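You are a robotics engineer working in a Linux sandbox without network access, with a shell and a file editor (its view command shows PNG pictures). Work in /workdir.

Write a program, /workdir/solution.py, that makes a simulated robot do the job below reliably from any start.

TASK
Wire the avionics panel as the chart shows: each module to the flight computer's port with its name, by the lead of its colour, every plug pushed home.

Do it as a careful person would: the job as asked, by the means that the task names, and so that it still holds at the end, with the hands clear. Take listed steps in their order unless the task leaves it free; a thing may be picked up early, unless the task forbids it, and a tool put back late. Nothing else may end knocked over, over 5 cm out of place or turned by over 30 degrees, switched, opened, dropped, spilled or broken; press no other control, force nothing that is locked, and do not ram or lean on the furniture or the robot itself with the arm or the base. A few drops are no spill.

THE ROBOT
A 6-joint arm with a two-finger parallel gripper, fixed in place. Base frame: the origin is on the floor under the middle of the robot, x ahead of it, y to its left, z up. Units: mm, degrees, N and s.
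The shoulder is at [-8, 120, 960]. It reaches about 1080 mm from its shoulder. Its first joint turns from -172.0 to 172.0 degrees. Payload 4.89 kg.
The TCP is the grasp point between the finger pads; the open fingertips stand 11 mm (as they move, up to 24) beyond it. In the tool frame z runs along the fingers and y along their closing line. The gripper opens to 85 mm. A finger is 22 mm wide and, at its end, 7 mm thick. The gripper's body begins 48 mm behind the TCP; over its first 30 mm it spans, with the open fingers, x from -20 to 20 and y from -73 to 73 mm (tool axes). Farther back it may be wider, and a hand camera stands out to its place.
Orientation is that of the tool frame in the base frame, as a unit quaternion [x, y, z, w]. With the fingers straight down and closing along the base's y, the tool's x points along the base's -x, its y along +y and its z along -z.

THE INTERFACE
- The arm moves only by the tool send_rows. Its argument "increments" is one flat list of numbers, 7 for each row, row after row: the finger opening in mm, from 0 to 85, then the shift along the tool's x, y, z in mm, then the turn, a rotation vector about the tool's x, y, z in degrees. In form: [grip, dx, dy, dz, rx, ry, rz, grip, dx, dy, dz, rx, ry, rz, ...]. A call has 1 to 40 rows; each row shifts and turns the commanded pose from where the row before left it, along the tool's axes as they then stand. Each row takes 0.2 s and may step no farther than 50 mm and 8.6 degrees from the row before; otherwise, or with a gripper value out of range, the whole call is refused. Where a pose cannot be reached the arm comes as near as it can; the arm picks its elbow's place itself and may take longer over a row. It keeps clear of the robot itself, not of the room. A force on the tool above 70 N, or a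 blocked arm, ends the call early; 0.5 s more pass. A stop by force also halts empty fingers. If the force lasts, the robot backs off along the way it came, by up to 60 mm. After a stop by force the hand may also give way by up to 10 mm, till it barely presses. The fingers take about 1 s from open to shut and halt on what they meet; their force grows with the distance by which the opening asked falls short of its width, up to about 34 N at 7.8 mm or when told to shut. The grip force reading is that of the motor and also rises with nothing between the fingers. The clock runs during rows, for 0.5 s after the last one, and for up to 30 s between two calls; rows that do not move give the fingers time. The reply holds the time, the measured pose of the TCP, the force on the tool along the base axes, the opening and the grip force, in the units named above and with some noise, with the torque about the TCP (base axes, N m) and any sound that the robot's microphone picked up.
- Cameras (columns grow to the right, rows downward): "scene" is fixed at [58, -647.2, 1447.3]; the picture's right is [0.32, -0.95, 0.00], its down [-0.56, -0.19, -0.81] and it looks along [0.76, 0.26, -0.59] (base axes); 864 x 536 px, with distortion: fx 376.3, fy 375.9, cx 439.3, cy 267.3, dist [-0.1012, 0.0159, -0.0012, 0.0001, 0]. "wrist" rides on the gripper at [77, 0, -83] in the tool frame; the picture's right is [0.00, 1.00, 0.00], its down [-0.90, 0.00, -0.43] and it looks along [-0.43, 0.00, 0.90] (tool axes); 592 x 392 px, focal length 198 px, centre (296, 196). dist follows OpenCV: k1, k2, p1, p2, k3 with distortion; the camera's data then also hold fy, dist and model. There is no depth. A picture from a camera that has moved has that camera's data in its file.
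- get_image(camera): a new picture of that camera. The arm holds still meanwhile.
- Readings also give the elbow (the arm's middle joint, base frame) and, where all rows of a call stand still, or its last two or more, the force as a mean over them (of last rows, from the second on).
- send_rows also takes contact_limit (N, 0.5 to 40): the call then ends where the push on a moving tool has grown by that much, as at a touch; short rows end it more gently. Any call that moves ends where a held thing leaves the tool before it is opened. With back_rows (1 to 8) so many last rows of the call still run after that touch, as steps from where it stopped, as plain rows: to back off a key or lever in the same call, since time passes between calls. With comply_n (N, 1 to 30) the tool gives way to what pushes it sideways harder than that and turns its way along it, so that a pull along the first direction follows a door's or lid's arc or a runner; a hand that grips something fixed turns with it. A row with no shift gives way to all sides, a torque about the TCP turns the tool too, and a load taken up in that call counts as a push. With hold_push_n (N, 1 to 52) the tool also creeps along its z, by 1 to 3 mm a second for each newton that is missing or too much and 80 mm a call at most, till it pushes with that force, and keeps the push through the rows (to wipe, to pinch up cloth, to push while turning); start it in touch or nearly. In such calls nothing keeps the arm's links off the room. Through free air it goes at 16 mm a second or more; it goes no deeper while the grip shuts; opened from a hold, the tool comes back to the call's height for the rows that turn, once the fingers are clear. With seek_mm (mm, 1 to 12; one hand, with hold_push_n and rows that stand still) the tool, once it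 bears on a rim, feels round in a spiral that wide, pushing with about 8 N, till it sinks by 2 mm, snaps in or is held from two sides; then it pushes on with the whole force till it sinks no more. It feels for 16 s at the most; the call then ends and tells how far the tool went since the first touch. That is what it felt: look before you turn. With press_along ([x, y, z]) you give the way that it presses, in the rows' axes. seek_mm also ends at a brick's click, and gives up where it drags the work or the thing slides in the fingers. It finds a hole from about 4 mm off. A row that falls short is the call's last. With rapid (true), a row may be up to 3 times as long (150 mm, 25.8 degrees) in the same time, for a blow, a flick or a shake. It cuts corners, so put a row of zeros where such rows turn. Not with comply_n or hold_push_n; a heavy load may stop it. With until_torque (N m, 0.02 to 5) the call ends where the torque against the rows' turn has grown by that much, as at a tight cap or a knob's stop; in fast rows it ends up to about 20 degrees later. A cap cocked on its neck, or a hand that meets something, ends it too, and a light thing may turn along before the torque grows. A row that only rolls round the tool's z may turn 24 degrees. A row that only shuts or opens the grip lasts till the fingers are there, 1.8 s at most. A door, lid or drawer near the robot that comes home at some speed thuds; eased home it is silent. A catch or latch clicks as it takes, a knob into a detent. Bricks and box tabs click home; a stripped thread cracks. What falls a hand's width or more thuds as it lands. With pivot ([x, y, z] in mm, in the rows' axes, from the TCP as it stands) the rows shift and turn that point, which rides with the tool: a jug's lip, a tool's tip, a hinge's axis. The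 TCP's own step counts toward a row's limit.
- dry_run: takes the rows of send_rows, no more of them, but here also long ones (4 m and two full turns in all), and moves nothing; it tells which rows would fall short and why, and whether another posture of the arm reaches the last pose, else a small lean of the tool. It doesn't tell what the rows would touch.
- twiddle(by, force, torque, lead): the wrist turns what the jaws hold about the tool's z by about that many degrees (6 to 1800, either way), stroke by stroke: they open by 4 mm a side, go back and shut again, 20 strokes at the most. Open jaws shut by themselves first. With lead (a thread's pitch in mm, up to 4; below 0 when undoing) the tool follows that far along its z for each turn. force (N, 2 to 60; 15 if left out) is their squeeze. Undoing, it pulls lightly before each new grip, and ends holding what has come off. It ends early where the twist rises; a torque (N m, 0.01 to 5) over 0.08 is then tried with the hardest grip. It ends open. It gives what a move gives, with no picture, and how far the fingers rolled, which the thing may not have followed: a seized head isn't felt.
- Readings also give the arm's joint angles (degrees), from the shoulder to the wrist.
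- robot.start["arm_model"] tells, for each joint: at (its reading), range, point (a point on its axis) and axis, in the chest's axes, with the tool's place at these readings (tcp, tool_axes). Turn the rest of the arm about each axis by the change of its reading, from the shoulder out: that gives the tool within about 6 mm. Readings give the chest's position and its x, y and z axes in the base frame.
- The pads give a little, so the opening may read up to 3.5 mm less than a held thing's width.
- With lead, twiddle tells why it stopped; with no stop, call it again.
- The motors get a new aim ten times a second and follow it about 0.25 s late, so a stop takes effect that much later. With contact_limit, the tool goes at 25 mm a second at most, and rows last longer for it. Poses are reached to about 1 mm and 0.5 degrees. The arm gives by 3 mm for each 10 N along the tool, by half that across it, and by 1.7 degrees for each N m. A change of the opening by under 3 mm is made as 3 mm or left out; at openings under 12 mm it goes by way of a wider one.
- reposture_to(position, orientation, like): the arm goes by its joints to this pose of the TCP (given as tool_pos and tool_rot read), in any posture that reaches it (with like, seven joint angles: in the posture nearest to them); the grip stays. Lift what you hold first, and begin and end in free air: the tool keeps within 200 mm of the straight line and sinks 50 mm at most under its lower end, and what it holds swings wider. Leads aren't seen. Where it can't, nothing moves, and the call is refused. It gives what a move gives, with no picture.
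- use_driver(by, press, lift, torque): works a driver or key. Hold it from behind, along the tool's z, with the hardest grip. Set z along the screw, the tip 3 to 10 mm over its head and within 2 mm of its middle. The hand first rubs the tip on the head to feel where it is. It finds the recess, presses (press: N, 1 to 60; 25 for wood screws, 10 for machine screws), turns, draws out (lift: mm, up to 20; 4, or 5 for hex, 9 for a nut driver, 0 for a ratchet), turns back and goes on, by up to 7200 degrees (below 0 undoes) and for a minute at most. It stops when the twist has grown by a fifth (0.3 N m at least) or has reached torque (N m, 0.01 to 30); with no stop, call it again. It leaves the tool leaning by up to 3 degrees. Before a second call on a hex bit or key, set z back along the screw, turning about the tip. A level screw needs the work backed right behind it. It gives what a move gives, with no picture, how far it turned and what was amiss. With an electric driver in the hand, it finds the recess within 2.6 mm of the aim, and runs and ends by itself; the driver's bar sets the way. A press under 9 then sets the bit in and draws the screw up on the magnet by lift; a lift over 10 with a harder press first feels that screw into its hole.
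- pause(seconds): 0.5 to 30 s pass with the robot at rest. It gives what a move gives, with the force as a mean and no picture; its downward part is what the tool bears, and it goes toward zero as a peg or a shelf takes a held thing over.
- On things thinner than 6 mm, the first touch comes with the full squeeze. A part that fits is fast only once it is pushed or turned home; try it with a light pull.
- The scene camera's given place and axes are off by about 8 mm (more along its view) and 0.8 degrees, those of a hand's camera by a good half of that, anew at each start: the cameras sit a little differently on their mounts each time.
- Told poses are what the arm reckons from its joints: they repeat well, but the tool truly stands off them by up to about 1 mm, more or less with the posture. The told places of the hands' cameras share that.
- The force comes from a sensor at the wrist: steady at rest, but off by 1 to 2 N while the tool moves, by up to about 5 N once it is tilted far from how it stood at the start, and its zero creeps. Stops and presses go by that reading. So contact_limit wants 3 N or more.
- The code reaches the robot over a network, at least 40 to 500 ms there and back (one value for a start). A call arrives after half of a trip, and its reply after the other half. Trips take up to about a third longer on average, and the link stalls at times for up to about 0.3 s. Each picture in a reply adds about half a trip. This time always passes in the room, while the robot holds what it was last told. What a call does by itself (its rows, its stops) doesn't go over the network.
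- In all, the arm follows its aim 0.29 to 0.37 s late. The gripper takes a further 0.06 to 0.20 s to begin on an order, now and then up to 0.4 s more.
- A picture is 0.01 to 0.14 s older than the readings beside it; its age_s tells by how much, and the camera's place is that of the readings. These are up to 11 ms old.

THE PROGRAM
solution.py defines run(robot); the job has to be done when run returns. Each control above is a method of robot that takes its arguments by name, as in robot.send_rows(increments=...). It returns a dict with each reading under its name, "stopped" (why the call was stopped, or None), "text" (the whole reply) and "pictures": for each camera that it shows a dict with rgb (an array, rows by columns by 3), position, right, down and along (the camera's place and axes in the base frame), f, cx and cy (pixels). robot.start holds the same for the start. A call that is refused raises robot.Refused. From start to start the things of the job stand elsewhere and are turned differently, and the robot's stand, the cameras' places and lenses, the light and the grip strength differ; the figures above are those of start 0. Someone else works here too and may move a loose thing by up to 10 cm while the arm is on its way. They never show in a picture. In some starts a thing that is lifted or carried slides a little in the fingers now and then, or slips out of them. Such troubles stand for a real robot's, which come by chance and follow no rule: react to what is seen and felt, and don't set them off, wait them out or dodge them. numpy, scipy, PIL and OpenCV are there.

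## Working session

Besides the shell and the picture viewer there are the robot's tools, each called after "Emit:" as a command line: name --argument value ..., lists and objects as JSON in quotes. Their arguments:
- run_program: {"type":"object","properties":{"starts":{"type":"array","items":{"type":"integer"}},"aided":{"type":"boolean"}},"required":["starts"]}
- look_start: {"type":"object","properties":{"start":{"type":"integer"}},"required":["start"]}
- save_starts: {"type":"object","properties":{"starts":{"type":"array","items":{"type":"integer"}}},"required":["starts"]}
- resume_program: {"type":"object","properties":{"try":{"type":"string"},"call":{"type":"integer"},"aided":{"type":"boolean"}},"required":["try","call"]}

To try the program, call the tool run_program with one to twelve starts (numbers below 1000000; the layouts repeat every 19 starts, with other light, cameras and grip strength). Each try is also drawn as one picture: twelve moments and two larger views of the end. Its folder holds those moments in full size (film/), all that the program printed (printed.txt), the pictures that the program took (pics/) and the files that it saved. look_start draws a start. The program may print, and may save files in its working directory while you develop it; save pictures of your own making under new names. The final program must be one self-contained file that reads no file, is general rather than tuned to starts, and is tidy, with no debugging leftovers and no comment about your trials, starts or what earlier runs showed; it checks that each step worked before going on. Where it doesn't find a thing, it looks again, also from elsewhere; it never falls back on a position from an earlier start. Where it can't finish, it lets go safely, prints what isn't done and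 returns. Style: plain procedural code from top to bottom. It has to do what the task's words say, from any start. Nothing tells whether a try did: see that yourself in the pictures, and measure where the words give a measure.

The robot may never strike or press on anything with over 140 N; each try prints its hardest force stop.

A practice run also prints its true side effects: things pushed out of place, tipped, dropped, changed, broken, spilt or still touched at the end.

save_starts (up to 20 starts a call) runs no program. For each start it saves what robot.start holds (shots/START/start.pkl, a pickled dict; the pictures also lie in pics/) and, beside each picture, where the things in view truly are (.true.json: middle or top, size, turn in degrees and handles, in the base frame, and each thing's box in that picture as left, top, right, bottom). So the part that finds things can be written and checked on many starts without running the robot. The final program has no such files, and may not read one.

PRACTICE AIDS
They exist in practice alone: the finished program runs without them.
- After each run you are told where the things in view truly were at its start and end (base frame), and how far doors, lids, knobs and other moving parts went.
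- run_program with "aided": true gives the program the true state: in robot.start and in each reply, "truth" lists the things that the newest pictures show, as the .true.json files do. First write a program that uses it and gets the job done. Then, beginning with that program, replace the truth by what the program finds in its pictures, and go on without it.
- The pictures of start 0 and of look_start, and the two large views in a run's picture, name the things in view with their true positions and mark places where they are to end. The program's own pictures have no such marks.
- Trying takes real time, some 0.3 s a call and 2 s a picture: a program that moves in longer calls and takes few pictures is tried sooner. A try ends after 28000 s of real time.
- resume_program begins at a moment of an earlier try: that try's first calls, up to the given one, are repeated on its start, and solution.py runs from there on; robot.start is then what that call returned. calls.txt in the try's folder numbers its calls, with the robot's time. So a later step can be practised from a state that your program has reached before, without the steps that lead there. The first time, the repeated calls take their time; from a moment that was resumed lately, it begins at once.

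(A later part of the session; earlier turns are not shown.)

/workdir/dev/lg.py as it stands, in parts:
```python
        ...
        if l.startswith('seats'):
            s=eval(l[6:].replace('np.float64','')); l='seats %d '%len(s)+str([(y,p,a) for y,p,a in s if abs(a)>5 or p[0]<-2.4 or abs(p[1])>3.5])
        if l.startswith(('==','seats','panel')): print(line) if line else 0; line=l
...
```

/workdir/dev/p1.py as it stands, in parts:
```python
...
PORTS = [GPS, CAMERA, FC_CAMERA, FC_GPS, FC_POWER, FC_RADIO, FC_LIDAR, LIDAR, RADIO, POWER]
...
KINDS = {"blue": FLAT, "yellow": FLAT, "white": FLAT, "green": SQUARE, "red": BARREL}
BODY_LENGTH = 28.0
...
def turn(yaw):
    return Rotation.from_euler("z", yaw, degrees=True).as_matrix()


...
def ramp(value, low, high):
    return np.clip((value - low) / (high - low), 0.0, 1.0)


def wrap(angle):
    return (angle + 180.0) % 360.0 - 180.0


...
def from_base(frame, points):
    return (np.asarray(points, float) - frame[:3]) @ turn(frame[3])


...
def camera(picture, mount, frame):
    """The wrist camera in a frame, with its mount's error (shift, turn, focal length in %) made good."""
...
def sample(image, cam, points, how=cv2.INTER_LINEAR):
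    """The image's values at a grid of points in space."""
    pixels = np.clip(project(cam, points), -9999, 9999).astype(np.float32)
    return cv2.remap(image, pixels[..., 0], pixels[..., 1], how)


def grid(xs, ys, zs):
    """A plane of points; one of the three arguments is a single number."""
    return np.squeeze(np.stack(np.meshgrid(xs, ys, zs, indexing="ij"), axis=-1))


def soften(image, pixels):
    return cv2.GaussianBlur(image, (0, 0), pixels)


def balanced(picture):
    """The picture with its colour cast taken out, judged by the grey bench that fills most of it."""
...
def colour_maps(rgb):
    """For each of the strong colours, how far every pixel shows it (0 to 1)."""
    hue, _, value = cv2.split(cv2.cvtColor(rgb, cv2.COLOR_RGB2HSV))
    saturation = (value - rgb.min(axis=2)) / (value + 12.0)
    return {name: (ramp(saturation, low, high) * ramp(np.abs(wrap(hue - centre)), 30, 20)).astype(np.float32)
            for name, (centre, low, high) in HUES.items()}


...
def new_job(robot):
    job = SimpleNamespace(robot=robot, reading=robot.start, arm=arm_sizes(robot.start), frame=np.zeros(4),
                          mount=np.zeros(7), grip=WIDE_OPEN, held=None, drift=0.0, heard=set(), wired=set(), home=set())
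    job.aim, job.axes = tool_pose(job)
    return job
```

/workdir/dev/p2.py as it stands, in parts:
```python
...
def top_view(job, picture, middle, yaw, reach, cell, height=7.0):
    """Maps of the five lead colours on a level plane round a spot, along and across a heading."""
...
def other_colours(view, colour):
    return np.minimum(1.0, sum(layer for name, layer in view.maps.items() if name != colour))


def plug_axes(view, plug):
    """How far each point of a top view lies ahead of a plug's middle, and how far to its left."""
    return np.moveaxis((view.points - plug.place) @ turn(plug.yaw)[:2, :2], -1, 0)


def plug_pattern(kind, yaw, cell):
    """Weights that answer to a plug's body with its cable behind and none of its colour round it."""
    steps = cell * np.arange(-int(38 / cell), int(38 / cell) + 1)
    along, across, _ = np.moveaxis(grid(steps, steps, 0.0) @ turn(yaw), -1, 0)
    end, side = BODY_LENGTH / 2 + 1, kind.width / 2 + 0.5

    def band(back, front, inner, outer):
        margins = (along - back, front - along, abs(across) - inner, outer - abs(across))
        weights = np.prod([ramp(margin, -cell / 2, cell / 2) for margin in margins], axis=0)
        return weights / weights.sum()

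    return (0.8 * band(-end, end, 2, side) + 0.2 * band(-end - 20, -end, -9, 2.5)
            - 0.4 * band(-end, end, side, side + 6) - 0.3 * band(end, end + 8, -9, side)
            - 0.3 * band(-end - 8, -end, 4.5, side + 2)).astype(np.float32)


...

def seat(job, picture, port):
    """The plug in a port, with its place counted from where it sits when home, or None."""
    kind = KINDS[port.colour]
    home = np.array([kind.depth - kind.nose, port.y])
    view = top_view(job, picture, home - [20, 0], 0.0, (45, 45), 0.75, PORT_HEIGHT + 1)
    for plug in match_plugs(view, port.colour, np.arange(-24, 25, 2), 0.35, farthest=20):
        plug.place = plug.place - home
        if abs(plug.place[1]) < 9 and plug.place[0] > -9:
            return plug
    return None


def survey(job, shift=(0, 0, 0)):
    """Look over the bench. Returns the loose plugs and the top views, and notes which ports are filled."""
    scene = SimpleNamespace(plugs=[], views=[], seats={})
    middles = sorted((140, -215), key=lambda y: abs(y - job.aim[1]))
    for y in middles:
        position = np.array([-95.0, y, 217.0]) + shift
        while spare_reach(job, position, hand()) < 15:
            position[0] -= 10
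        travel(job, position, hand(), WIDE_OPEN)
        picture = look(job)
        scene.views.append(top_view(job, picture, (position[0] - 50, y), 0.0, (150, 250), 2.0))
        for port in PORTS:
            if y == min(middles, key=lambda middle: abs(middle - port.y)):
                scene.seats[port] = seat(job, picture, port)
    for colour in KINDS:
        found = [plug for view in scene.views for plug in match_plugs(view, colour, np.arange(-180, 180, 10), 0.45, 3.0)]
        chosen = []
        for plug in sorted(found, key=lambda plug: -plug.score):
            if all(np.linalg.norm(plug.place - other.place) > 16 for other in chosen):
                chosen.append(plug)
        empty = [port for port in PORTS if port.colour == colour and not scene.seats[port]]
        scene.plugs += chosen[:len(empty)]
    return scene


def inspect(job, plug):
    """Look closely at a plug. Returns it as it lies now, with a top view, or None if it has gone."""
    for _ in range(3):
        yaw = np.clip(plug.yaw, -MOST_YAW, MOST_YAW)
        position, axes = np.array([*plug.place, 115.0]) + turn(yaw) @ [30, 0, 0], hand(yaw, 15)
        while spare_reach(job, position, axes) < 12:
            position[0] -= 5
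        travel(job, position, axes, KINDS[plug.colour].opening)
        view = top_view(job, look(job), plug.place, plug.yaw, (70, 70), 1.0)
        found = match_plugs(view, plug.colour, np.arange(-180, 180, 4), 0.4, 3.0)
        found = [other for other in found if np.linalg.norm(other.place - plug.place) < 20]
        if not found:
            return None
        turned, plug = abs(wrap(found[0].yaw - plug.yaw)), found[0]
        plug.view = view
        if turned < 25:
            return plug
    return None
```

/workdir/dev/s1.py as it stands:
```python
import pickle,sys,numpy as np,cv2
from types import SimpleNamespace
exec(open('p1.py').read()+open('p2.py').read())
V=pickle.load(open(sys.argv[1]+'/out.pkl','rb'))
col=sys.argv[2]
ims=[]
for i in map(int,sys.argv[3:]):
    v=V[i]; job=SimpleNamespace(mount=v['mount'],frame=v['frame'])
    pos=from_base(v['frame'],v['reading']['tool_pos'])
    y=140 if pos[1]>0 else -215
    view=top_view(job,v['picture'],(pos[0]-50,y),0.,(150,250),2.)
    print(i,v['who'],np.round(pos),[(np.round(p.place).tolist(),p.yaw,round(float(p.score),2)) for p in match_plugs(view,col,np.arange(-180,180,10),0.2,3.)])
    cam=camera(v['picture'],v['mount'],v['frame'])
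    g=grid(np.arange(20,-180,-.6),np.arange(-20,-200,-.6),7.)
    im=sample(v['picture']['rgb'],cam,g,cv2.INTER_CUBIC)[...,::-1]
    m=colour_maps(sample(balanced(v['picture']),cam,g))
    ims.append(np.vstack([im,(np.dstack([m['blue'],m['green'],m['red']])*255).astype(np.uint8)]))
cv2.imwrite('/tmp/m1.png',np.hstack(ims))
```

View /tmp/m1.png

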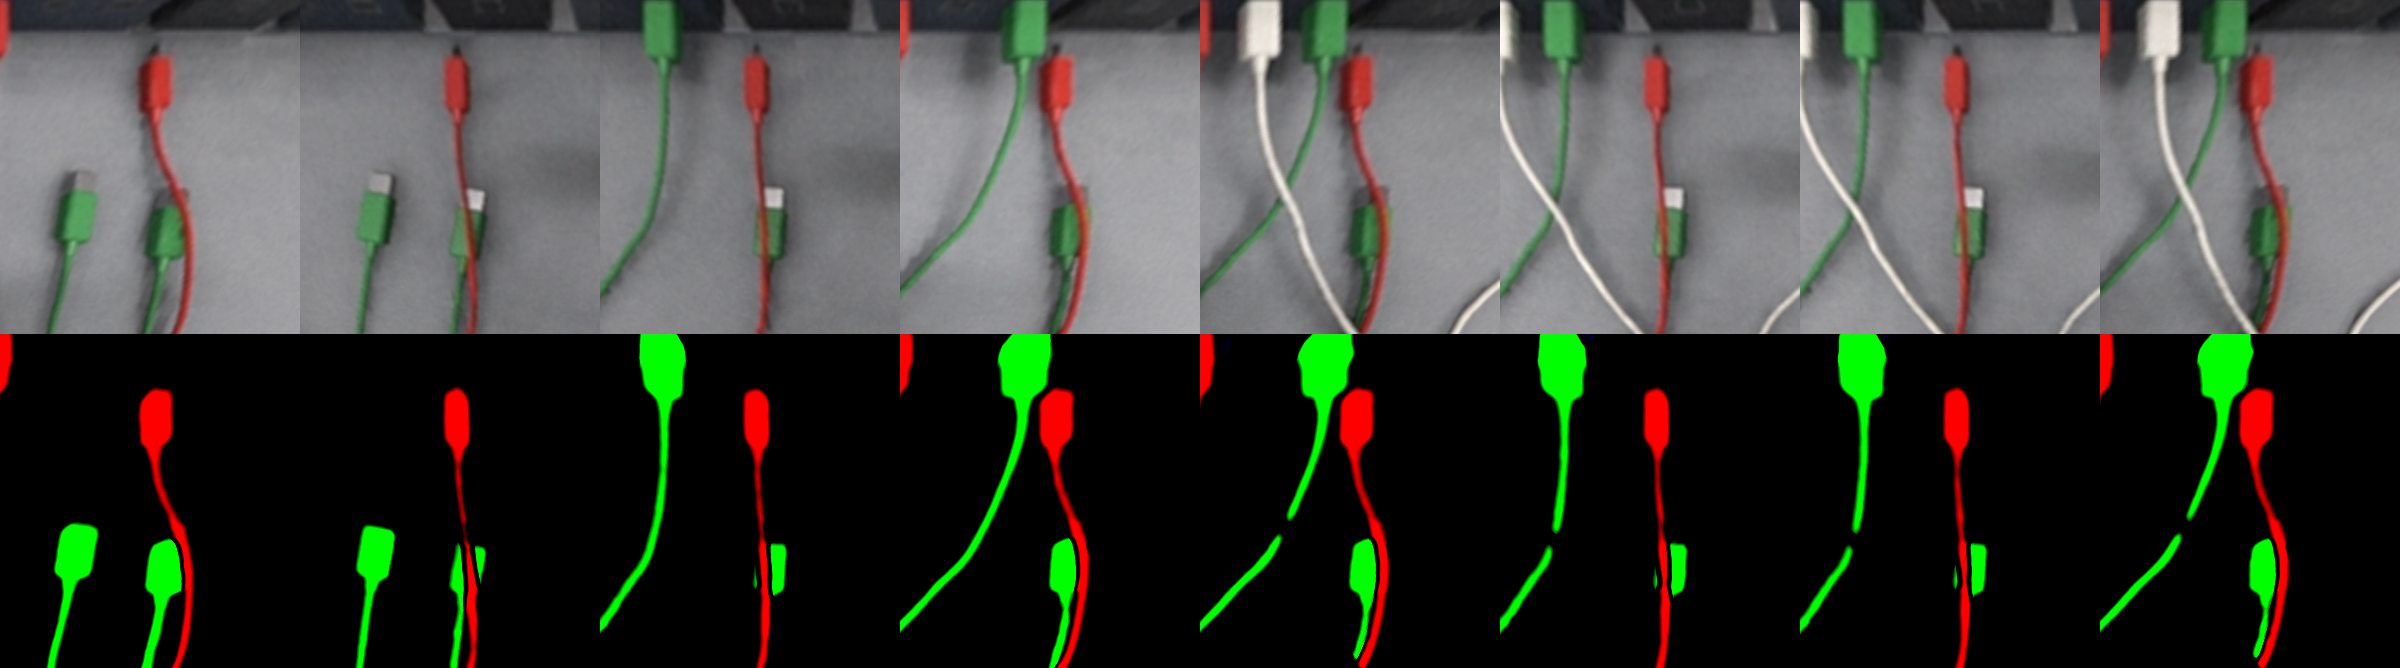

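```bash
cd /workdir/dev && mkdir -p bak4 && cp p1.py p2.py p3.py bak4/ && python3 - <<'P'
s=open('p2.py').read()
old=s[s.index('def plug_pattern'):s.index('def seat(')]
new='''def plug_patterns(kind, yaw, cell):
    """Weights for the two halves of a plug's body, and for its cable behind with none of its colour round it."""
    steps = cell * np.arange(-int(38 / cell), int(38 / cell) + 1)
    along, across, _ = np.moveaxis(grid(steps, steps, 0.0) @ turn(yaw), -1, 0)
    end, side = BODY_LENGTH / 2 + 1, kind.width / 2 + 0.5

    def band(back, front, inner, outer, sideways=abs(across)):
        margins = (along - back, front - along, sideways - inner, outer - sideways)
        weights = np.prod([ramp(margin, -cell / 2, cell / 2) for margin in margins], axis=0)
        return (weights / weights.sum()).astype(np.float32)

    rest = (0.2 * band(-end - 20, -end, -9, 2.5) - 0.4 * band(-end, end, side, side + 6)
            - 0.3 * band(end, end + 8, -9, side) - 0.3 * band(-end - 8, -end, 4.5, side + 2))
    return band(-end, end, 2, side, across), band(-end, end, 2, side, -across), rest


def uncovered(view, colour):
    """The map of one colour, filled in where other cables lie across it."""
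    layer = view.maps[colour]
    hidden = ramp(soften(other_colours(view, colour), 2 / view.cell), 0.05, 0.3) * (1 - layer)
    return layer + hidden * np.minimum(1.0, soften(layer, 3 / view.cell) / (soften(1 - hidden, 3 / view.cell) + 0.05))


def match_plugs(view, colour, yaws, least, farthest=0.0):
    """The plugs of one colour in a top view whose ends stay short of x = farthest, the clearest first."""
    kind, layer, scores = KINDS[colour], uncovered(view, colour), []
    for yaw in yaws:
        left, right, rest = [cv2.filter2D(layer, -1, pattern, borderType=cv2.BORDER_CONSTANT)
                             for pattern in plug_patterns(kind, yaw, view.cell)]
        extent = max(17.0, kind.nose * abs(np.cos(np.radians(view.yaw + yaw))))
        scores.append((0.4 * (left + right) - 0.3 * abs(left - right) + rest) * (view.points[..., 0] + extent < farthest))
    scores = np.array(scores)
    best, plugs = scores.max(axis=0), []
    while best.max() > least:
        i, j = np.unravel_index(best.argmax(), best.shape)
        plug = SimpleNamespace(colour=colour, place=view.points[i, j], score=best[i, j],
                               yaw=wrap(view.yaw + yaws[scores[:, i, j].argmax()]))
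        plugs.append(plug)
        along, across = plug_axes(view, plug)
        best[(abs(along + 6) < 32) & (abs(across) < 14)] = 0.0
    return plugs


'''
open('p2.py','w').write(s.replace(old,new))
P
python3 s1.py ../runs/025_start77 green 24 25 27 28 30 31 33 34 | sed 's/np.float64//g' | cut -c1-250; nproc; cat ev2.py | head -50; for d in ../runs/*; do [ -f $d/out.pkl ] && python3 - $d <<'P'
import pickle,sys
try:
    V=pickle.load(open(sys.argv[1]+'/out.pkl','rb'))
    print(sys.argv[1],len(V),sum(1 for v in V if v.get('truth')),set(v.get('who') for v in V))
except Exception as e: print(sys.argv[1],'x')
P
done
```

```text
24 survey [-95. 140. 217.] [([-111.0, -64.0], (-10.0), 0.71), ([-201.0, -104.0], (170.0), 0.21), ([-257.0, -94.0], (170.0), 0.21), ([-253.0, -30.0], (160.0), 0.2), ([-155.0, -60.0], (-180.0), 0.2)]
25 survey [ -95. -216.  216.] [([-111.0, -65.0], (-10.0), 0.82), ([-119.0, -121.0], (-10.0), 0.54), ([-157.0, -117.0], (-180.0), 0.23)]
27 survey [ -95. -215.  217.] [([-15.0, -61.0], (-130.0), 0.44), ([-117.0, -125.0], (-10.0), 0.42), ([-235.0, -13.0], (90.0), 0.27), ([-219.0, 3.0], (-180.0), 0.25), ([-209.0, -99.0], (-50.0), 0.23), ([-45.0, -63.0], (-170.0), 0.2)]
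28 survey [-94. 140. 218.] [([-16.0, -96.0], (-130.0), 0.41), ([-214.0, -88.0], (-60.0), 0.26), ([-234.0, -8.0], (90.0), 0.25), ([-214.0, 10.0], (170.0), 0.24), ([-48.0, -92.0], (-180.0), 0.24)]
30 survey [-94. 140. 217.] [([-16.0, -96.0], (-130.0), 0.42), ([-234.0, -8.0], (90.0), 0.26), ([-208.0, -94.0], (-50.0), 0.26), ([-34.0, -94.0], (-160.0), 0.25), ([-214.0, 10.0], (170.0), 0.25), ([-112.0, -64.0], (-50.0), 0.2)]
31 survey [ -95. -215.  217.] [([-117.0, -125.0], (-10.0), 0.46), ([-15.0, -59.0], (-130.0), 0.44), ([-235.0, -13.0], (90.0), 0.28), ([-219.0, 3.0], (-180.0), 0.26), ([-207.0, -101.0], (-50.0), 0.22), ([-121.0, -47.0], (-40.0), 0.2)]
33 survey [ -96. -215.  217.] [([-118.0, -125.0], (-20.0), 0.43), ([-16.0, -59.0], (-130.0), 0.43), ([-236.0, -15.0], (90.0), 0.28), ([-220.0, 3.0], (-180.0), 0.25), ([-182.0, 1.0], (140.0), 0.21), ([-208.0, -101.0], (-50.0), 0.21)]
34 survey [-95. 140. 217.] [([-17.0, -96.0], (-130.0), 0.41), ([-235.0, -8.0], (90.0), 0.26), ([-209.0, -94.0], (-50.0), 0.26), ([-213.0, 10.0], (170.0), 0.24), ([-35.0, -94.0], (-160.0), 0.24), ([-111.0, -66.0], (-50.0), 0.21)]
2
from ev import *
for d in sys.argv[1:]:
    V=pickle.load(open(d+'/out.pkl','rb')); R={p:[] for p in PORTS}; print(d)
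    for i,v in enumerate(V):
        if v['who'] not in('survey','check_seats'): continue
        job=SimpleNamespace(mount=v['mount'],frame=v['frame']); y0=from_base(v['frame'],v['reading']['tool_pos'])[1]
        T=truth(v)
        for p in PORTS:
            if abs(p.y-y0)>190: continue
            s=seat(job,v['picture'],p); t=[t for t in T if t.z>25 and abs(t.place[1]-p.y)<12]
            if bool(s)!=bool(t): print('  wrong',i,p.name,s,t)
            elif s: R[p].append([s.score,*s.place,s.yaw,t[0].yaw,p.y-y0])
    for p in R:
        if R[p]: a=np.array(R[p]); print('  ',p.colour,p.y,len(a),'min',a.min(0),'max',a.max(0))
../runs/002_start0 14 14 {None}
../runs/003_start0 31 31 {None}
../runs/004_start0 15 15 {None}
../runs/005_start0 19 19 {None}
../runs/006_start1 7 7 {None}
../runs/008_start0 16 16 {'find_panel', 'run', 'view_sockets'}
../runs/008_start11 22 22 {'view_sockets', 'find_panel'}
../runs/008_start17 16 16 {'view_sockets', 'run', 'find_panel'}
../runs/009_start19 67 67 {'survey', 'view_sockets', 'carry', 'find_panel', 'inspect'}
../runs/009_start30 64 64 {'inspect', 'carry', 'survey', 'find_panel', 'view_sockets'}
../runs/010_start19 22 22 {'st'}
../runs/011_start38 48 48 {'survey', 'find_panel', 'view_sockets', 'inspect'}
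../runs/011_start49 49 49 {'view_sockets', 'inspect', 'find_panel', 'survey'}
../runs/012_start20 48 48 {'inspect', 'find_panel', 'view_sockets', 'survey'}
../runs/012_start23 1 1 {'find_panel'}
../runs/012_start24 51 51 {'view_sockets', 'inspect', 'survey', 'find_panel'}
../runs/012_start31 51 51 {'inspect', 'survey', 'find_panel', 'view_sockets'}
../runs/013_start59 49 0 {'view_sockets', 'inspect', 'survey', 'find_panel'}
../runs/013_start60 8 0 {'find_panel'}
../runs/013_start61 46 0 {'view_sockets', 'inspect', 'survey', 'find_panel'}
../runs/013_start62 116 0 {'find_panel', 'inspect', 'survey', 'view_sockets'}
../runs/018_start62 5 0 {'survey', 'inspect'}
../runs/019_start62 22 0 {'inspect', 'survey'}
../runs/020_start65 46 0 {'find_panel', 'view_sockets', 'survey', 'inspect'}
../runs/020_start66 46 0 {'inspect', 'view_sockets', 'survey', 'find_panel'}
../runs/020_start70 74 0 {'survey', 'view_sockets', 'inspect', 'find_panel'}
../runs/020_start71 43 0 {'survey', 'inspect', 'find_panel', 'view_sockets'}
../runs/020_start74 46 0 {'find_panel', 'survey', 'inspect', 'view_sockets'}
../runs/020_start75 46 0 {'view_sockets', 'inspect', 'survey', 'find_panel'}
../runs/021_start70 23 0 {'survey', 'inspect'}
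../runs/022_start70 14 0 {'inspect', 'survey'}
../runs/023_start70 14 0 {'survey', 'inspect'}
../runs/024_start62 62 0 {'inspect', 'survey'}
../runs/025_start76 46 0 {'inspect', 'find_panel', 'survey', 'view_sockets'}
../runs/025_start77 74 0 {'survey', 'view_sockets', 'find_panel', 'inspect'}
../runs/025_start78 49 0 {'view_sockets', 'inspect', 'find_panel', 'survey'}
../runs/025_start79 43 0 {'survey', 'inspect', 'view_sockets', 'find_panel'}
../runs/025_start80 46 0 {'survey', 'view_sockets', 'inspect', 'find_panel'}
../runs/025_start82 43 0 {'survey', 'find_panel', 'view_sockets', 'inspect'}
../runs/025_start83 43 0 {'view_sockets', 'find_panel', 'inspect', 'survey'}
```

```bash
cd /workdir/dev && python3 - <<'P'
s=open('p2.py').read()
old=s[s.index('    for colour in KINDS:\n        found = [plug for view'):s.index('def inspect(')]
new='''    for colour in KINDS:
        scene.plugs += loose_plugs(job, scene, colour)
    return scene


'''
s=s.replace(old,new)
s=s.replace('def survey(job','''def loose_plugs(job, scene, colour, least=0.36):
    """The clearest plugs of one colour on the bench, as many at most as there are empty ports for them."""
    ports = [port for port in PORTS if port.colour == colour]
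    found = [plug for view in scene.views for plug in match_plugs(view, colour, np.arange(-180, 180, 10), least, 3.0)]
    # A plug in a port shows in the top view too, somewhere under that port.
    taken = [((-10, port.y), 32) for port in ports if scene.seats[port]]
    taken += [(plug.place, 16) for plug in job.mistaken if plug.colour == colour]
    plugs = []
    for plug in sorted(found, key=lambda plug: -plug.score):
        if all(np.linalg.norm(plug.place - place) > radius for place, radius in taken):
            plugs.append(plug)
            taken.append((plug.place, 16))
    return plugs[:sum(not scene.seats[port] for port in ports)]


def survey(job''')
open('p2.py','w').write(s)
s=open('p1.py').read()
s=s.replace("heard=set(), wired=set(), home=set())","heard=set(), mistaken=[],\n                          wired=set(), home=set())")
open('p1.py','w').write(s)
P
cat > s2.py <<'P'
import pickle,sys,numpy as np,cv2
from types import SimpleNamespace
exec(open('p1.py').read()+open('p2.py').read().replace("return plugs[:sum(not scene.seats[port] for port in ports)]","return plugs"))
for d in sys.argv[1:]:
    V=pickle.load(open(d+'/out.pkl','rb'))
    S=[i for i,v in enumerate(V) if v['who']=='survey']; lo=[];hi=[]
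    for a,b in zip(S[::2],S[1::2]):
        job=SimpleNamespace(mount=V[a]['mount'],frame=V[a]['frame'],mistaken=[])
        scene=SimpleNamespace(views=[],seats={})
        for i in (a,b):
            v=V[i]; pos=from_base(v['frame'],v['reading']['tool_pos']); y=140 if pos[1]>0 else -215
            scene.views.append(top_view(job,v['picture'],(pos[0]-50,y),0.,(150,250),2.))
            for port in PORTS:
                if y==min((140,-215),key=lambda m:abs(m-port.y)): scene.seats[port]=seat(job,v['picture'],port)
        for c in KINDS:
            n=sum(not scene.seats[p] for p in PORTS if p.colour==c)
            if not n: continue
            P=loose_plugs(job,scene,c,0.2)
            f=lambda p:(round(float(p.score),2),a,c,np.round(p.place).tolist(),float(p.yaw))
            lo+=[f(p) for p in P[:n]]+[(0,a,c)]*(n-len(P[:n])); hi+=[f(p) for p in P[n:n+1]]
    print(d[8:],'low',sorted(lo)[:2],'high',sorted(hi)[::-1][:2],flush=True)
P
(python3 s2.py ../runs/025_start* ../runs/012_start{20,24,31} > /tmp/a.txt &  python3 s2.py ../runs/020_* ../runs/013_start{59,61} ../runs/011* > /tmp/b.txt; wait); cat /tmp/a.txt /tmp/b.txt
```

```text
025_start76 low [(0.59, 21, 'white', [-200.0, -235.0], 10.0), (0.6, 9, 'white', [-198.0, -233.0], 20.0)] high [(0.47, 9, 'red', [-201.0, -94.0], -10.0), (0.44, 18, 'yellow', [-210.0, 29.0], -170.0)]
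025_start77 low [(0.42, 27, 'green', [-117.0, -125.0], -10.0), (0.42, 42, 'green', [-117.0, -125.0], -20.0)] high [(0.53, 12, 'red', [-119.0, -121.0], 0.0), (0.5, 24, 'red', [-119.0, -121.0], 0.0)]
025_start78 low [(0.7, 18, 'white', [-50.0, -369.0], 20.0), (0.7, 24, 'white', [-51.0, -369.0], 20.0)] high [(0.51, 24, 'red', [-203.0, 31.0], 170.0), (0.51, 15, 'red', [-136.0, 21.0], -10.0)]
025_start79 low [(0.62, 9, 'white', [-161.0, -257.0], 0.0), (0.66, 15, 'white', [-161.0, -255.0], 0.0)] high [(0.34, 21, 'blue', [-171.0, 44.0], 170.0), (0.29, 27, 'green', [-200.0, -62.0], -180.0)]
025_start80 low [(0.56, 30, 'white', [-178.0, -197.0], 40.0), (0.65, 12, 'white', [-194.0, -267.0], 40.0)] high [(0.41, 21, 'red', [-201.0, 36.0], 170.0), (0.4, 12, 'yellow', [-230.0, -9.0], -180.0)]
025_start82 low [(0.62, 21, 'white', [-187.0, -235.0], 20.0), (0.63, 9, 'white', [-187.0, -235.0], 20.0)] high [(0.39, 18, 'yellow', [-232.0, 46.0], -100.0), (0.34, 21, 'red', [-190.0, 48.0], 150.0)]
025_start83 low [(0.64, 9, 'white', [-187.0, -229.0], 0.0), (0.64, 27, 'white', [-186.0, -229.0], 0.0)] high [(0.38, 21, 'blue', [-202.0, 70.0], 160.0), (0.37, 15, 'red', [-222.0, 23.0], -160.0)]
012_start20 low [(0.57, 14, 'green', [-118.0, -121.0], -10.0), (0.57, 20, 'green', [-120.0, -121.0], -10.0)] high [(0.43, 8, 'red', [-116.0, -123.0], 10.0), (0.42, 23, 'red', [-119.0, -121.0], 0.0)]
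012_start24 low [(0.62, 38, 'red', [-151.0, 9.0], -10.0), (0.64, 29, 'red', [-152.0, 7.0], -20.0)] high [(0.49, 38, 'red', [-180.0, 16.0], -180.0), (0.45, 26, 'red', [-225.0, 7.0], -170.0)]
012_start31 low [(0.66, 14, 'green', [-126.0, -225.0], 0.0), (0.67, 8, 'red', [-137.0, -30.0], 30.0)] high [(0.38, 8, 'red', [-172.0, -51.0], -150.0), (0.37, 8, 'yellow', [-143.0, -22.0], -150.0)]
020_start65 low [(0.72, 21, 'white', [-50.0, -377.0], 30.0), (0.73, 27, 'white', [-51.0, -377.0], 30.0)] high [(0.33, 39, 'red', [-106.0, -86.0], 160.0), (0.33, 36, 'red', [-101.0, -86.0], 150.0)]
020_start66 low [(0.65, 15, 'white', [-154.0, -253.0], 0.0), (0.65, 30, 'white', [-152.0, -253.0], 0.0)] high [(0.4, 9, 'red', [-217.0, -191.0], -40.0), (0.36, 30, 'green', [-77.0, -92.0], -180.0)]
020_start70 low [(0.36, 70, 'red', [-160.0, -69.0], 0.0), (0.37, 72, 'red', [-159.0, -69.0], 0.0)] high [(0.44, 30, 'green', [-199.0, -68.0], -10.0), (0.42, 60, 'red', [-161.0, -67.0], 0.0)]
020_start71 low [(0.62, 12, 'white', [-119.0, -257.0], -10.0), (0.64, 30, 'white', [-118.0, -257.0], -10.0)] high [(0.39, 21, 'red', [-193.0, 52.0], 150.0), (0.38, 33, 'red', [-194.0, 52.0], 150.0)]
020_start74 low [(0.67, 12, 'white', [-146.0, -283.0], 10.0), (0.68, 15, 'white', [-146.0, -283.0], 10.0)] high [(0.38, 15, 'yellow', [-211.0, 26.0], -170.0), (0.38, 15, 'red', [-215.0, 26.0], -170.0)]
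020_start75 low [(0.7, 36, 'white', [-50.0, -325.0], -60.0), (0.71, 9, 'yellow', [-46.0, 170.0], 20.0)] high [(0.43, 30, 'red', [-182.0, 64.0], 160.0), (0.41, 33, 'red', [-181.0, 64.0], 160.0)]
013_start59 low [(0.71, 15, 'yellow', [-139.0, 30.0], -20.0), (0.71, 21, 'white', [-50.0, -369.0], 10.0)] high [(0.52, 21, 'red', [-204.0, 31.0], 170.0), (0.49, 18, 'red', [-206.0, 31.0], 170.0)]
013_start61 low [(0.64, 12, 'white', [-195.0, -267.0], 40.0), (0.64, 30, 'white', [-180.0, -193.0], 50.0)] high [(0.41, 21, 'red', [-197.0, 36.0], 170.0), (0.4, 24, 'red', [-199.0, 44.0], 170.0)]
011_start38 low [(0.6, 29, 'white', [-200.0, -233.0], 20.0), (0.6, 32, 'white', [-199.0, -233.0], 20.0)] high [(0.45, 8, 'red', [-205.0, -94.0], -10.0), (0.42, 35, 'red', [-211.0, 106.0], 80.0)]
011_start49 low [(0.5, 41, 'red', [-112.0, -70.0], -20.0), (0.62, 38, 'red', [-117.0, -66.0], -20.0)] high [(0.44, 23, 'blue', [-236.0, 28.0], 140.0), (0.39, 14, 'red', [-185.0, 74.0], -10.0)]
```

```bash
cd /workdir/dev && cat ev.py | head -40; cat > s3.py <<'P'
import pickle,sys,numpy as np,cv2
from types import SimpleNamespace
def load(d):
    g={}; exec(open(d+'/p1.py').read()+open(d+'/p2.py').read(),g); return SimpleNamespace(**g)
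A,B=load('bak4'),load('.')
E=[]
for d in sys.argv[1:]:
    V=pickle.load(open(d+'/out.pkl','rb'))
    for i,v in enumerate(V):
        if v['who']!='inspect': continue
        job=SimpleNamespace(mount=v['mount'],frame=v['frame'])
        pos=A.from_base(v['frame'],v['reading']['tool_pos']); ax=A.turn(v['frame'][3]).T@A.Rotation.from_quat(v['reading']['tool_rot']).as_matrix()
        yaw=np.degrees(np.arctan2(-ax[0,1],ax[1,1])); c=(pos-A.turn(yaw)@[30,0,0])[:2]
        R=[]
        for M in (A,B):
            view=M.top_view(job,v['picture'],c,yaw,(70,70),1.)
            f=[p for col in M.KINDS if view.maps[col][55:85,55:85].mean()>.05 for p in M.match_plugs(view,col,np.arange(-180,180,4),.4,3.) if np.linalg.norm(p.place-c)<12]
            R.append(max(f,key=lambda p:p.score) if f else None)
        a,b=R
        if not(a and b): print(d[8:],i,a and a.score,b and b.score); continue
        dd=(b.place-a.place)@A.turn(a.yaw)[:2,:2]; E.append([*dd,b.yaw-a.yaw])
        if np.abs(dd).max()>1.5 or abs(b.yaw-a.yaw)>4.1: print(d[8:],i,a.colour,b.colour,np.round(dd,1),round(a.yaw),round(b.yaw),round(float(a.score),2),round(float(b.score),2))
print(np.mean(E,0),np.std(E,0))
P
(python3 s3.py ../runs/025_start* ../runs/012_start{20,24,31} > /tmp/a.txt &  python3 s3.py ../runs/020_* ../runs/013_start{59,61} ../runs/011* > /tmp/b.txt; wait); cat /tmp/a.txt /tmp/b.txt
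```

```text
import pickle,sys,numpy as np,cv2,time,glob
np.set_printoptions(suppress=True,precision=1,linewidth=200)
exec(open('p1.py').read()+open('p2.py').read())
def truth(v):
    out=[]
    for t in v['truth']:
        if 'plug' in t['name']:
            col=t['name'].split()[0]; yaw=wrap(t['yaw']+90-v['frame'][3])
            c=from_base(v['frame'],t['centre'])-turn(yaw)@[8 if col=='green' else 6.5,0,0]
            out.append(SimpleNamespace(colour=col,place=c[:2],yaw=yaw,z=c[2]))
    return out
if __name__=='__main__':
  for d in sys.argv[1:]:
    V=pickle.load(open(d+'/out.pkl','rb')); E={c:[] for c in KINDS}; FP=[];MISS=[]
    for i,v in enumerate(V):
        if v['who']!='survey' and not(v['who']=='run' and i in(8,9)): continue
        job=SimpleNamespace(mount=v['mount'],frame=v['frame'])
        y0=from_base(v['frame'],v['reading']['tool_pos'])[1]
        view=top_view(job,v['picture'],(-160,y0),0,(160,220),2.)
        T=truth(v)
        for c in KINDS:
            P=match_plugs(view,c,np.arange(-180,180,10),0.3,2); used=set()
            for t in T:
                if t.colour!=c or t.z>20 or abs(t.place[1]-y0)>190: continue
                m=[k for k,p in enumerate(P) if np.linalg.norm(p.place-t.place)<9]
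                if not m: MISS.append((i,c,t.place)); continue
                p=P[m[0]]; E[c].append([p.score,*(p.place-t.place),wrap(p.yaw-t.yaw),i])
            for p in P:
                if abs(p.place[1]-y0)>190: continue
                if not any(t.colour==c and t.z<20 and np.linalg.norm(p.place-t.place)<9 for t in T): FP.append((round(float(p.score),2),i,c,p.place,p.yaw))
    print(d)
    for c in E:
        e=np.array(E[c])
        if len(e): print('  ',c,len(e),'score %.2f(v%d) %.2f'%(e[:,0].min(),e[e[:,0].argmin(),4],np.median(e[:,0])),'mean',e[:,1:4].mean(0),'max',abs(e[:,1:4]).max(0))
    print('   miss',MISS[:6]); print('   fp',len(FP),sorted(FP,key=lambda f:-f[0])[:4])
025_start76 38 white white [2.1 1.9] -76 -68 0.51 0.47
025_start77 32 None None
025_start77 35 None None
025_start77 38 None None
025_start77 41 None None
025_start77 44 None None
025_start77 47 None None
025_start77 50 None None
025_start77 53 None None
025_start77 56 None None
025_start77 59 None None
[0.0455857  0.00647332 0.        ] [0.25699045 0.30659111 1.07384969]
020_start70 47 red red [ 1. -1.] -10 -18 0.55 0.6
011_start38 40 white white [-1.   0.1] -72 108 0.6 0.57
[ 0.06615343 -0.06769147  1.15702479] [ 0.33888102  0.35232815 16.38736071]
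```

```bash
cd /workdir/dev && cat > s4.py <<'P'
import pickle,sys,numpy as np,cv2
from types import SimpleNamespace
exec(open('p1.py').read()+open('p2.py').read())
ims=[]
for arg in sys.argv[1:]:
    d,i,col=arg.split(':'); v=pickle.load(open('../runs/'+d+'/out.pkl','rb'))[int(i)]
    job=SimpleNamespace(mount=v['mount'],frame=v['frame'])
    pos=from_base(v['frame'],v['reading']['tool_pos']); ax=turn(v['frame'][3]).T@Rotation.from_quat(v['reading']['tool_rot']).as_matrix()
    yaw=np.degrees(np.arctan2(-ax[0,1],ax[1,1])); c=(pos-turn(yaw)@[30,0,0])[:2]
    view=top_view(job,v['picture'],c,yaw,(70,70),1.)
    cam=camera(v['picture'],v['mount'],v['frame'])
    pts=np.dstack([view.points,np.full(view.points.shape[:2],7.)])
    rgb=sample(v['picture']['rgb'],cam,pts,cv2.INTER_CUBIC)[...,::-1]
    m=(np.dstack([other_colours(view,col),view.maps[col],uncovered(view,col)])*255).clip(0,255).astype(np.uint8)
    ims.append(np.vstack([cv2.resize(x[::-1,::-1],None,fx=2.5,fy=2.5,interpolation=cv2.INTER_CUBIC) for x in (rgb,m)]))
    print(arg,[(np.round(p.place).tolist(),round(p.yaw),round(float(p.score),2)) for p in match_plugs(view,col,np.arange(-180,180,4),.3,3.)],round(yaw))
cv2.imwrite('/tmp/m1.png',np.hstack(ims))
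P
python3 s4.py 025_start76:38:white 011_start38:40:white 020_start70:47:red 012_start20:28:green
```

```text
025_start76:38:white [([-174.0, -286.0], -68, 0.47)] -80
011_start38:40:white [([-174.0, -284.0], 108, 0.57)] -80
020_start70:47:red [([-22.0, -81.0], -18, 0.6)] -10
012_start20:28:green [([-109.0, -66.0], -10, 0.87), ([-119.0, -121.0], -10, 0.86)] -10
```

View /tmp/m1.png

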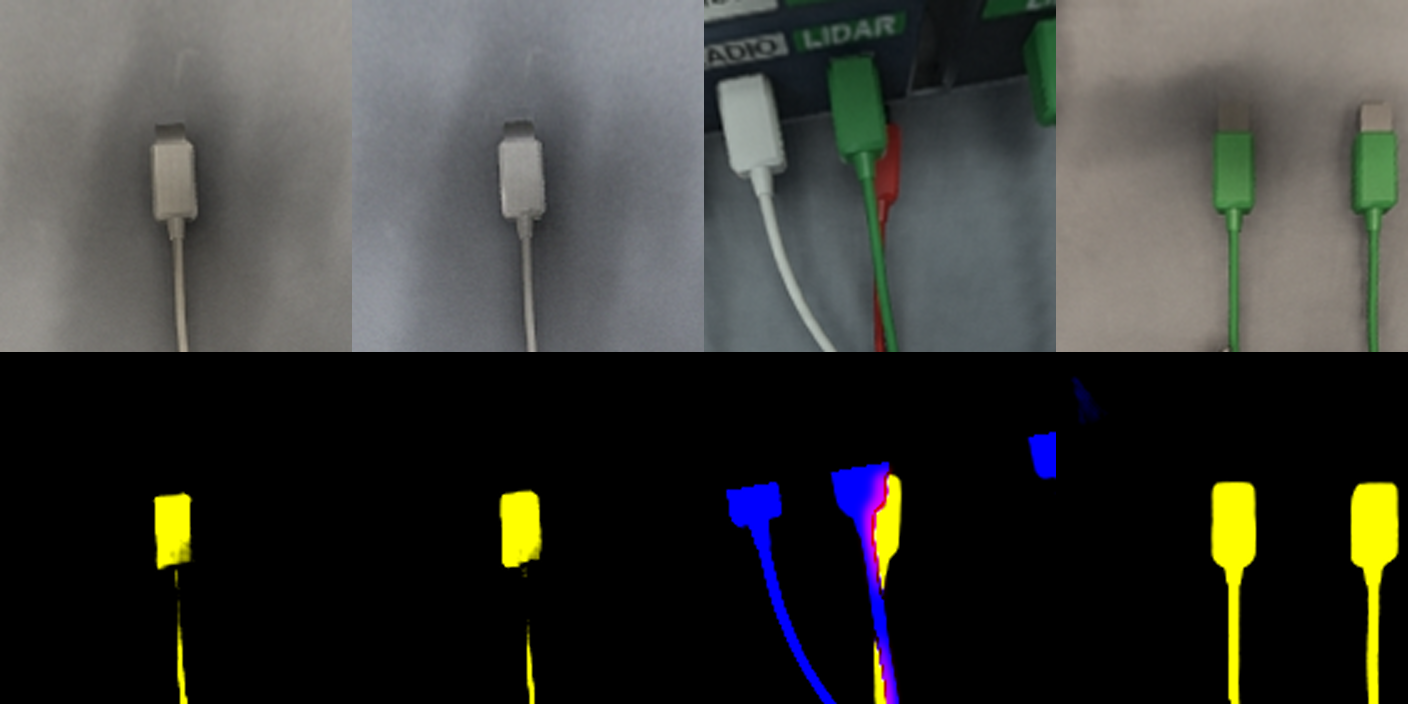

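```bash
cd /workdir/dev && cat > s5.py <<'P'
import pickle,sys,numpy as np,cv2,glob
from types import SimpleNamespace
exec(open('p1.py').read()+open('p2.py').read())
def white(job,picture,view,mode):
    cell=view.cell
    points=np.dstack([view.points,np.full(view.points.shape[:2],7.)])
    rgb = sample(balanced(picture), camera(picture, job.mount, job.frame), points)
    maps = colour_maps(rgb)
    light = np.minimum(rgb.min(axis=2), 255.0)
    bare = (points[..., 0] < -8) & (sum(maps.values()) < 0.1) & (light > 0.45 * np.percentile(light, 75))
    if mode>=3:
        bare = (points[..., 0] < -8) & (soften(sum(maps.values()),2/cell) < 0.05) & (light > 0.3 * np.percentile(light, 75))
    window = (int(90 / cell),) * 2
    guess = cv2.blur(light * bare, window) / (cv2.blur(bare.astype(np.float32), window) + 1e-4)
    filled=np.where(bare, light, guess).astype(np.uint8)
    bench = cv2.medianBlur(filled, int(60 / cell) | 1).astype(np.float32)
    if mode==1:
        k=cv2.getStructuringElement(cv2.MORPH_ELLIPSE,(int(26/cell)|1,)*2)
        bench=cv2.morphologyEx(cv2.medianBlur(filled,int(6/cell)|1),cv2.MORPH_OPEN,k).astype(np.float32)*1.04
    if mode in(2,3):
        # second pass: bench from the pixels that are not white, close by
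        w=ramp(light/(bench+2),1.05,1.15).astype(np.float32)
        keep=(bare*(soften(w,2/cell)<0.1)).astype(np.float32)
        near=(soften(light*keep,7/cell)+0.02*bench)/(soften(keep,7/cell)+0.02)
        bench=np.minimum(bench,near) if mode==2 else near
    if mode==4:
        k=cv2.getStructuringElement(cv2.MORPH_ELLIPSE,(int(26/cell)|1,)*2)
        bench=cv2.morphologyEx(np.where(bare,soften(light,1.5/cell),255).astype(np.float32),cv2.MORPH_OPEN,k)*1.04
    m=(ramp(light / (bench + 2.0), 1.13, 1.3) * (bench > 10)).astype(np.float32); m[points[...,0]>-2]=0
    return m
if __name__=='__main__':
  ims=[]
  for arg in sys.argv[1:]:
    d,i=arg.split(':'); v=pickle.load(open('../runs/'+d+'/out.pkl','rb'))[int(i)]
    job=SimpleNamespace(mount=v['mount'],frame=v['frame'])
    pos=from_base(v['frame'],v['reading']['tool_pos']); ax=turn(v['frame'][3]).T@Rotation.from_quat(v['reading']['tool_rot']).as_matrix()
    yaw=np.degrees(np.arctan2(-ax[0,1],ax[1,1])); c=(pos-turn(yaw)@[30,0,0])[:2]
    if v['who']=='inspect': view=top_view(job,v['picture'],c,yaw,(70,70),1.)
    else: view=top_view(job,v['picture'],(pos[0]-50,140 if pos[1]>0 else -215),0.,(150,250),2.)
    cam=camera(v['picture'],v['mount'],v['frame'])
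    pts=np.dstack([view.points,np.full(view.points.shape[:2],7.)])
    col=[sample(v['picture']['rgb'],cam,pts,cv2.INTER_CUBIC)[...,::-1]]
    for mode in (0,1,3,4):
        view.maps['white']=white(job,v['picture'],view,mode)
        col.append((np.dstack([view.maps['white']]*3)*255).astype(np.uint8))
        print(arg,mode,[(np.round(p.place).tolist(),round(p.yaw),round(float(p.score),2)) for p in match_plugs(view,'white',np.arange(-180,180,4),.25,3.)][:4])
    s=200/col[0].shape[0]
    ims.append(np.vstack([cv2.resize(x[::-1,::-1],None,fx=s,fy=s,interpolation=cv2.INTER_CUBIC) for x in col]))
  cv2.imwrite('/tmp/m1.png',np.hstack(ims))
P
python3 s5.py 025_start76:38 011_start38:40 025_start76:21 025_start80:30 025_start77:68 020_start70:47
```

```text
025_start76:38 0 [([-174.0, -286.0], -68, 0.47)]
025_start76:38 1 [([-176.0, -284.0], -76, 0.76)]
025_start76:38 3 [([-176.0, -284.0], -76, 0.8)]
025_start76:38 4 [([-176.0, -284.0], -76, 0.78)]
011_start38:40 0 [([-174.0, -284.0], 108, 0.57)]
011_start38:40 1 [([-174.0, -286.0], -76, 0.78)]
011_start38:40 3 [([-174.0, -285.0], -76, 0.8)]
011_start38:40 4 [([-174.0, -286.0], -76, 0.79)]
025_start76:21 0 []
025_start76:21 1 []
025_start76:21 3 []
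025_start76:21 4 []
025_start80:30 0 [([-138.0, -317.0], 32, 0.72), ([-178.0, -197.0], 44, 0.58)]
025_start80:30 1 [([-138.0, -317.0], 32, 0.74), ([-180.0, -197.0], 48, 0.62)]
025_start80:30 3 [([-138.0, -317.0], 32, 0.76), ([-180.0, -197.0], 48, 0.64)]
025_start80:30 4 [([-138.0, -317.0], 32, 0.73), ([-180.0, -197.0], 48, 0.62)]
025_start77:68 0 [([-16.0, -58.0], 132, 0.37), ([-186.0, -102.0], -152, 0.27)]
025_start77:68 1 [([-18.0, -60.0], 144, 0.38), ([-182.0, -100.0], -152, 0.37)]
025_start77:68 3 [([-18.0, -60.0], 144, 0.4), ([-186.0, -102.0], -152, 0.33)]
025_start77:68 4 [([-186.0, -102.0], -152, 0.34), ([-26.0, -60.0], 0, 0.29)]
020_start70:47 0 [([-16.0, -34.0], -130, 0.4)]
020_start70:47 1 [([-15.0, -26.0], 134, 0.39)]
020_start70:47 3 [([-16.0, -32.0], -138, 0.45)]
020_start70:47 4 [([-23.0, -30.0], 6, 0.42)]
```

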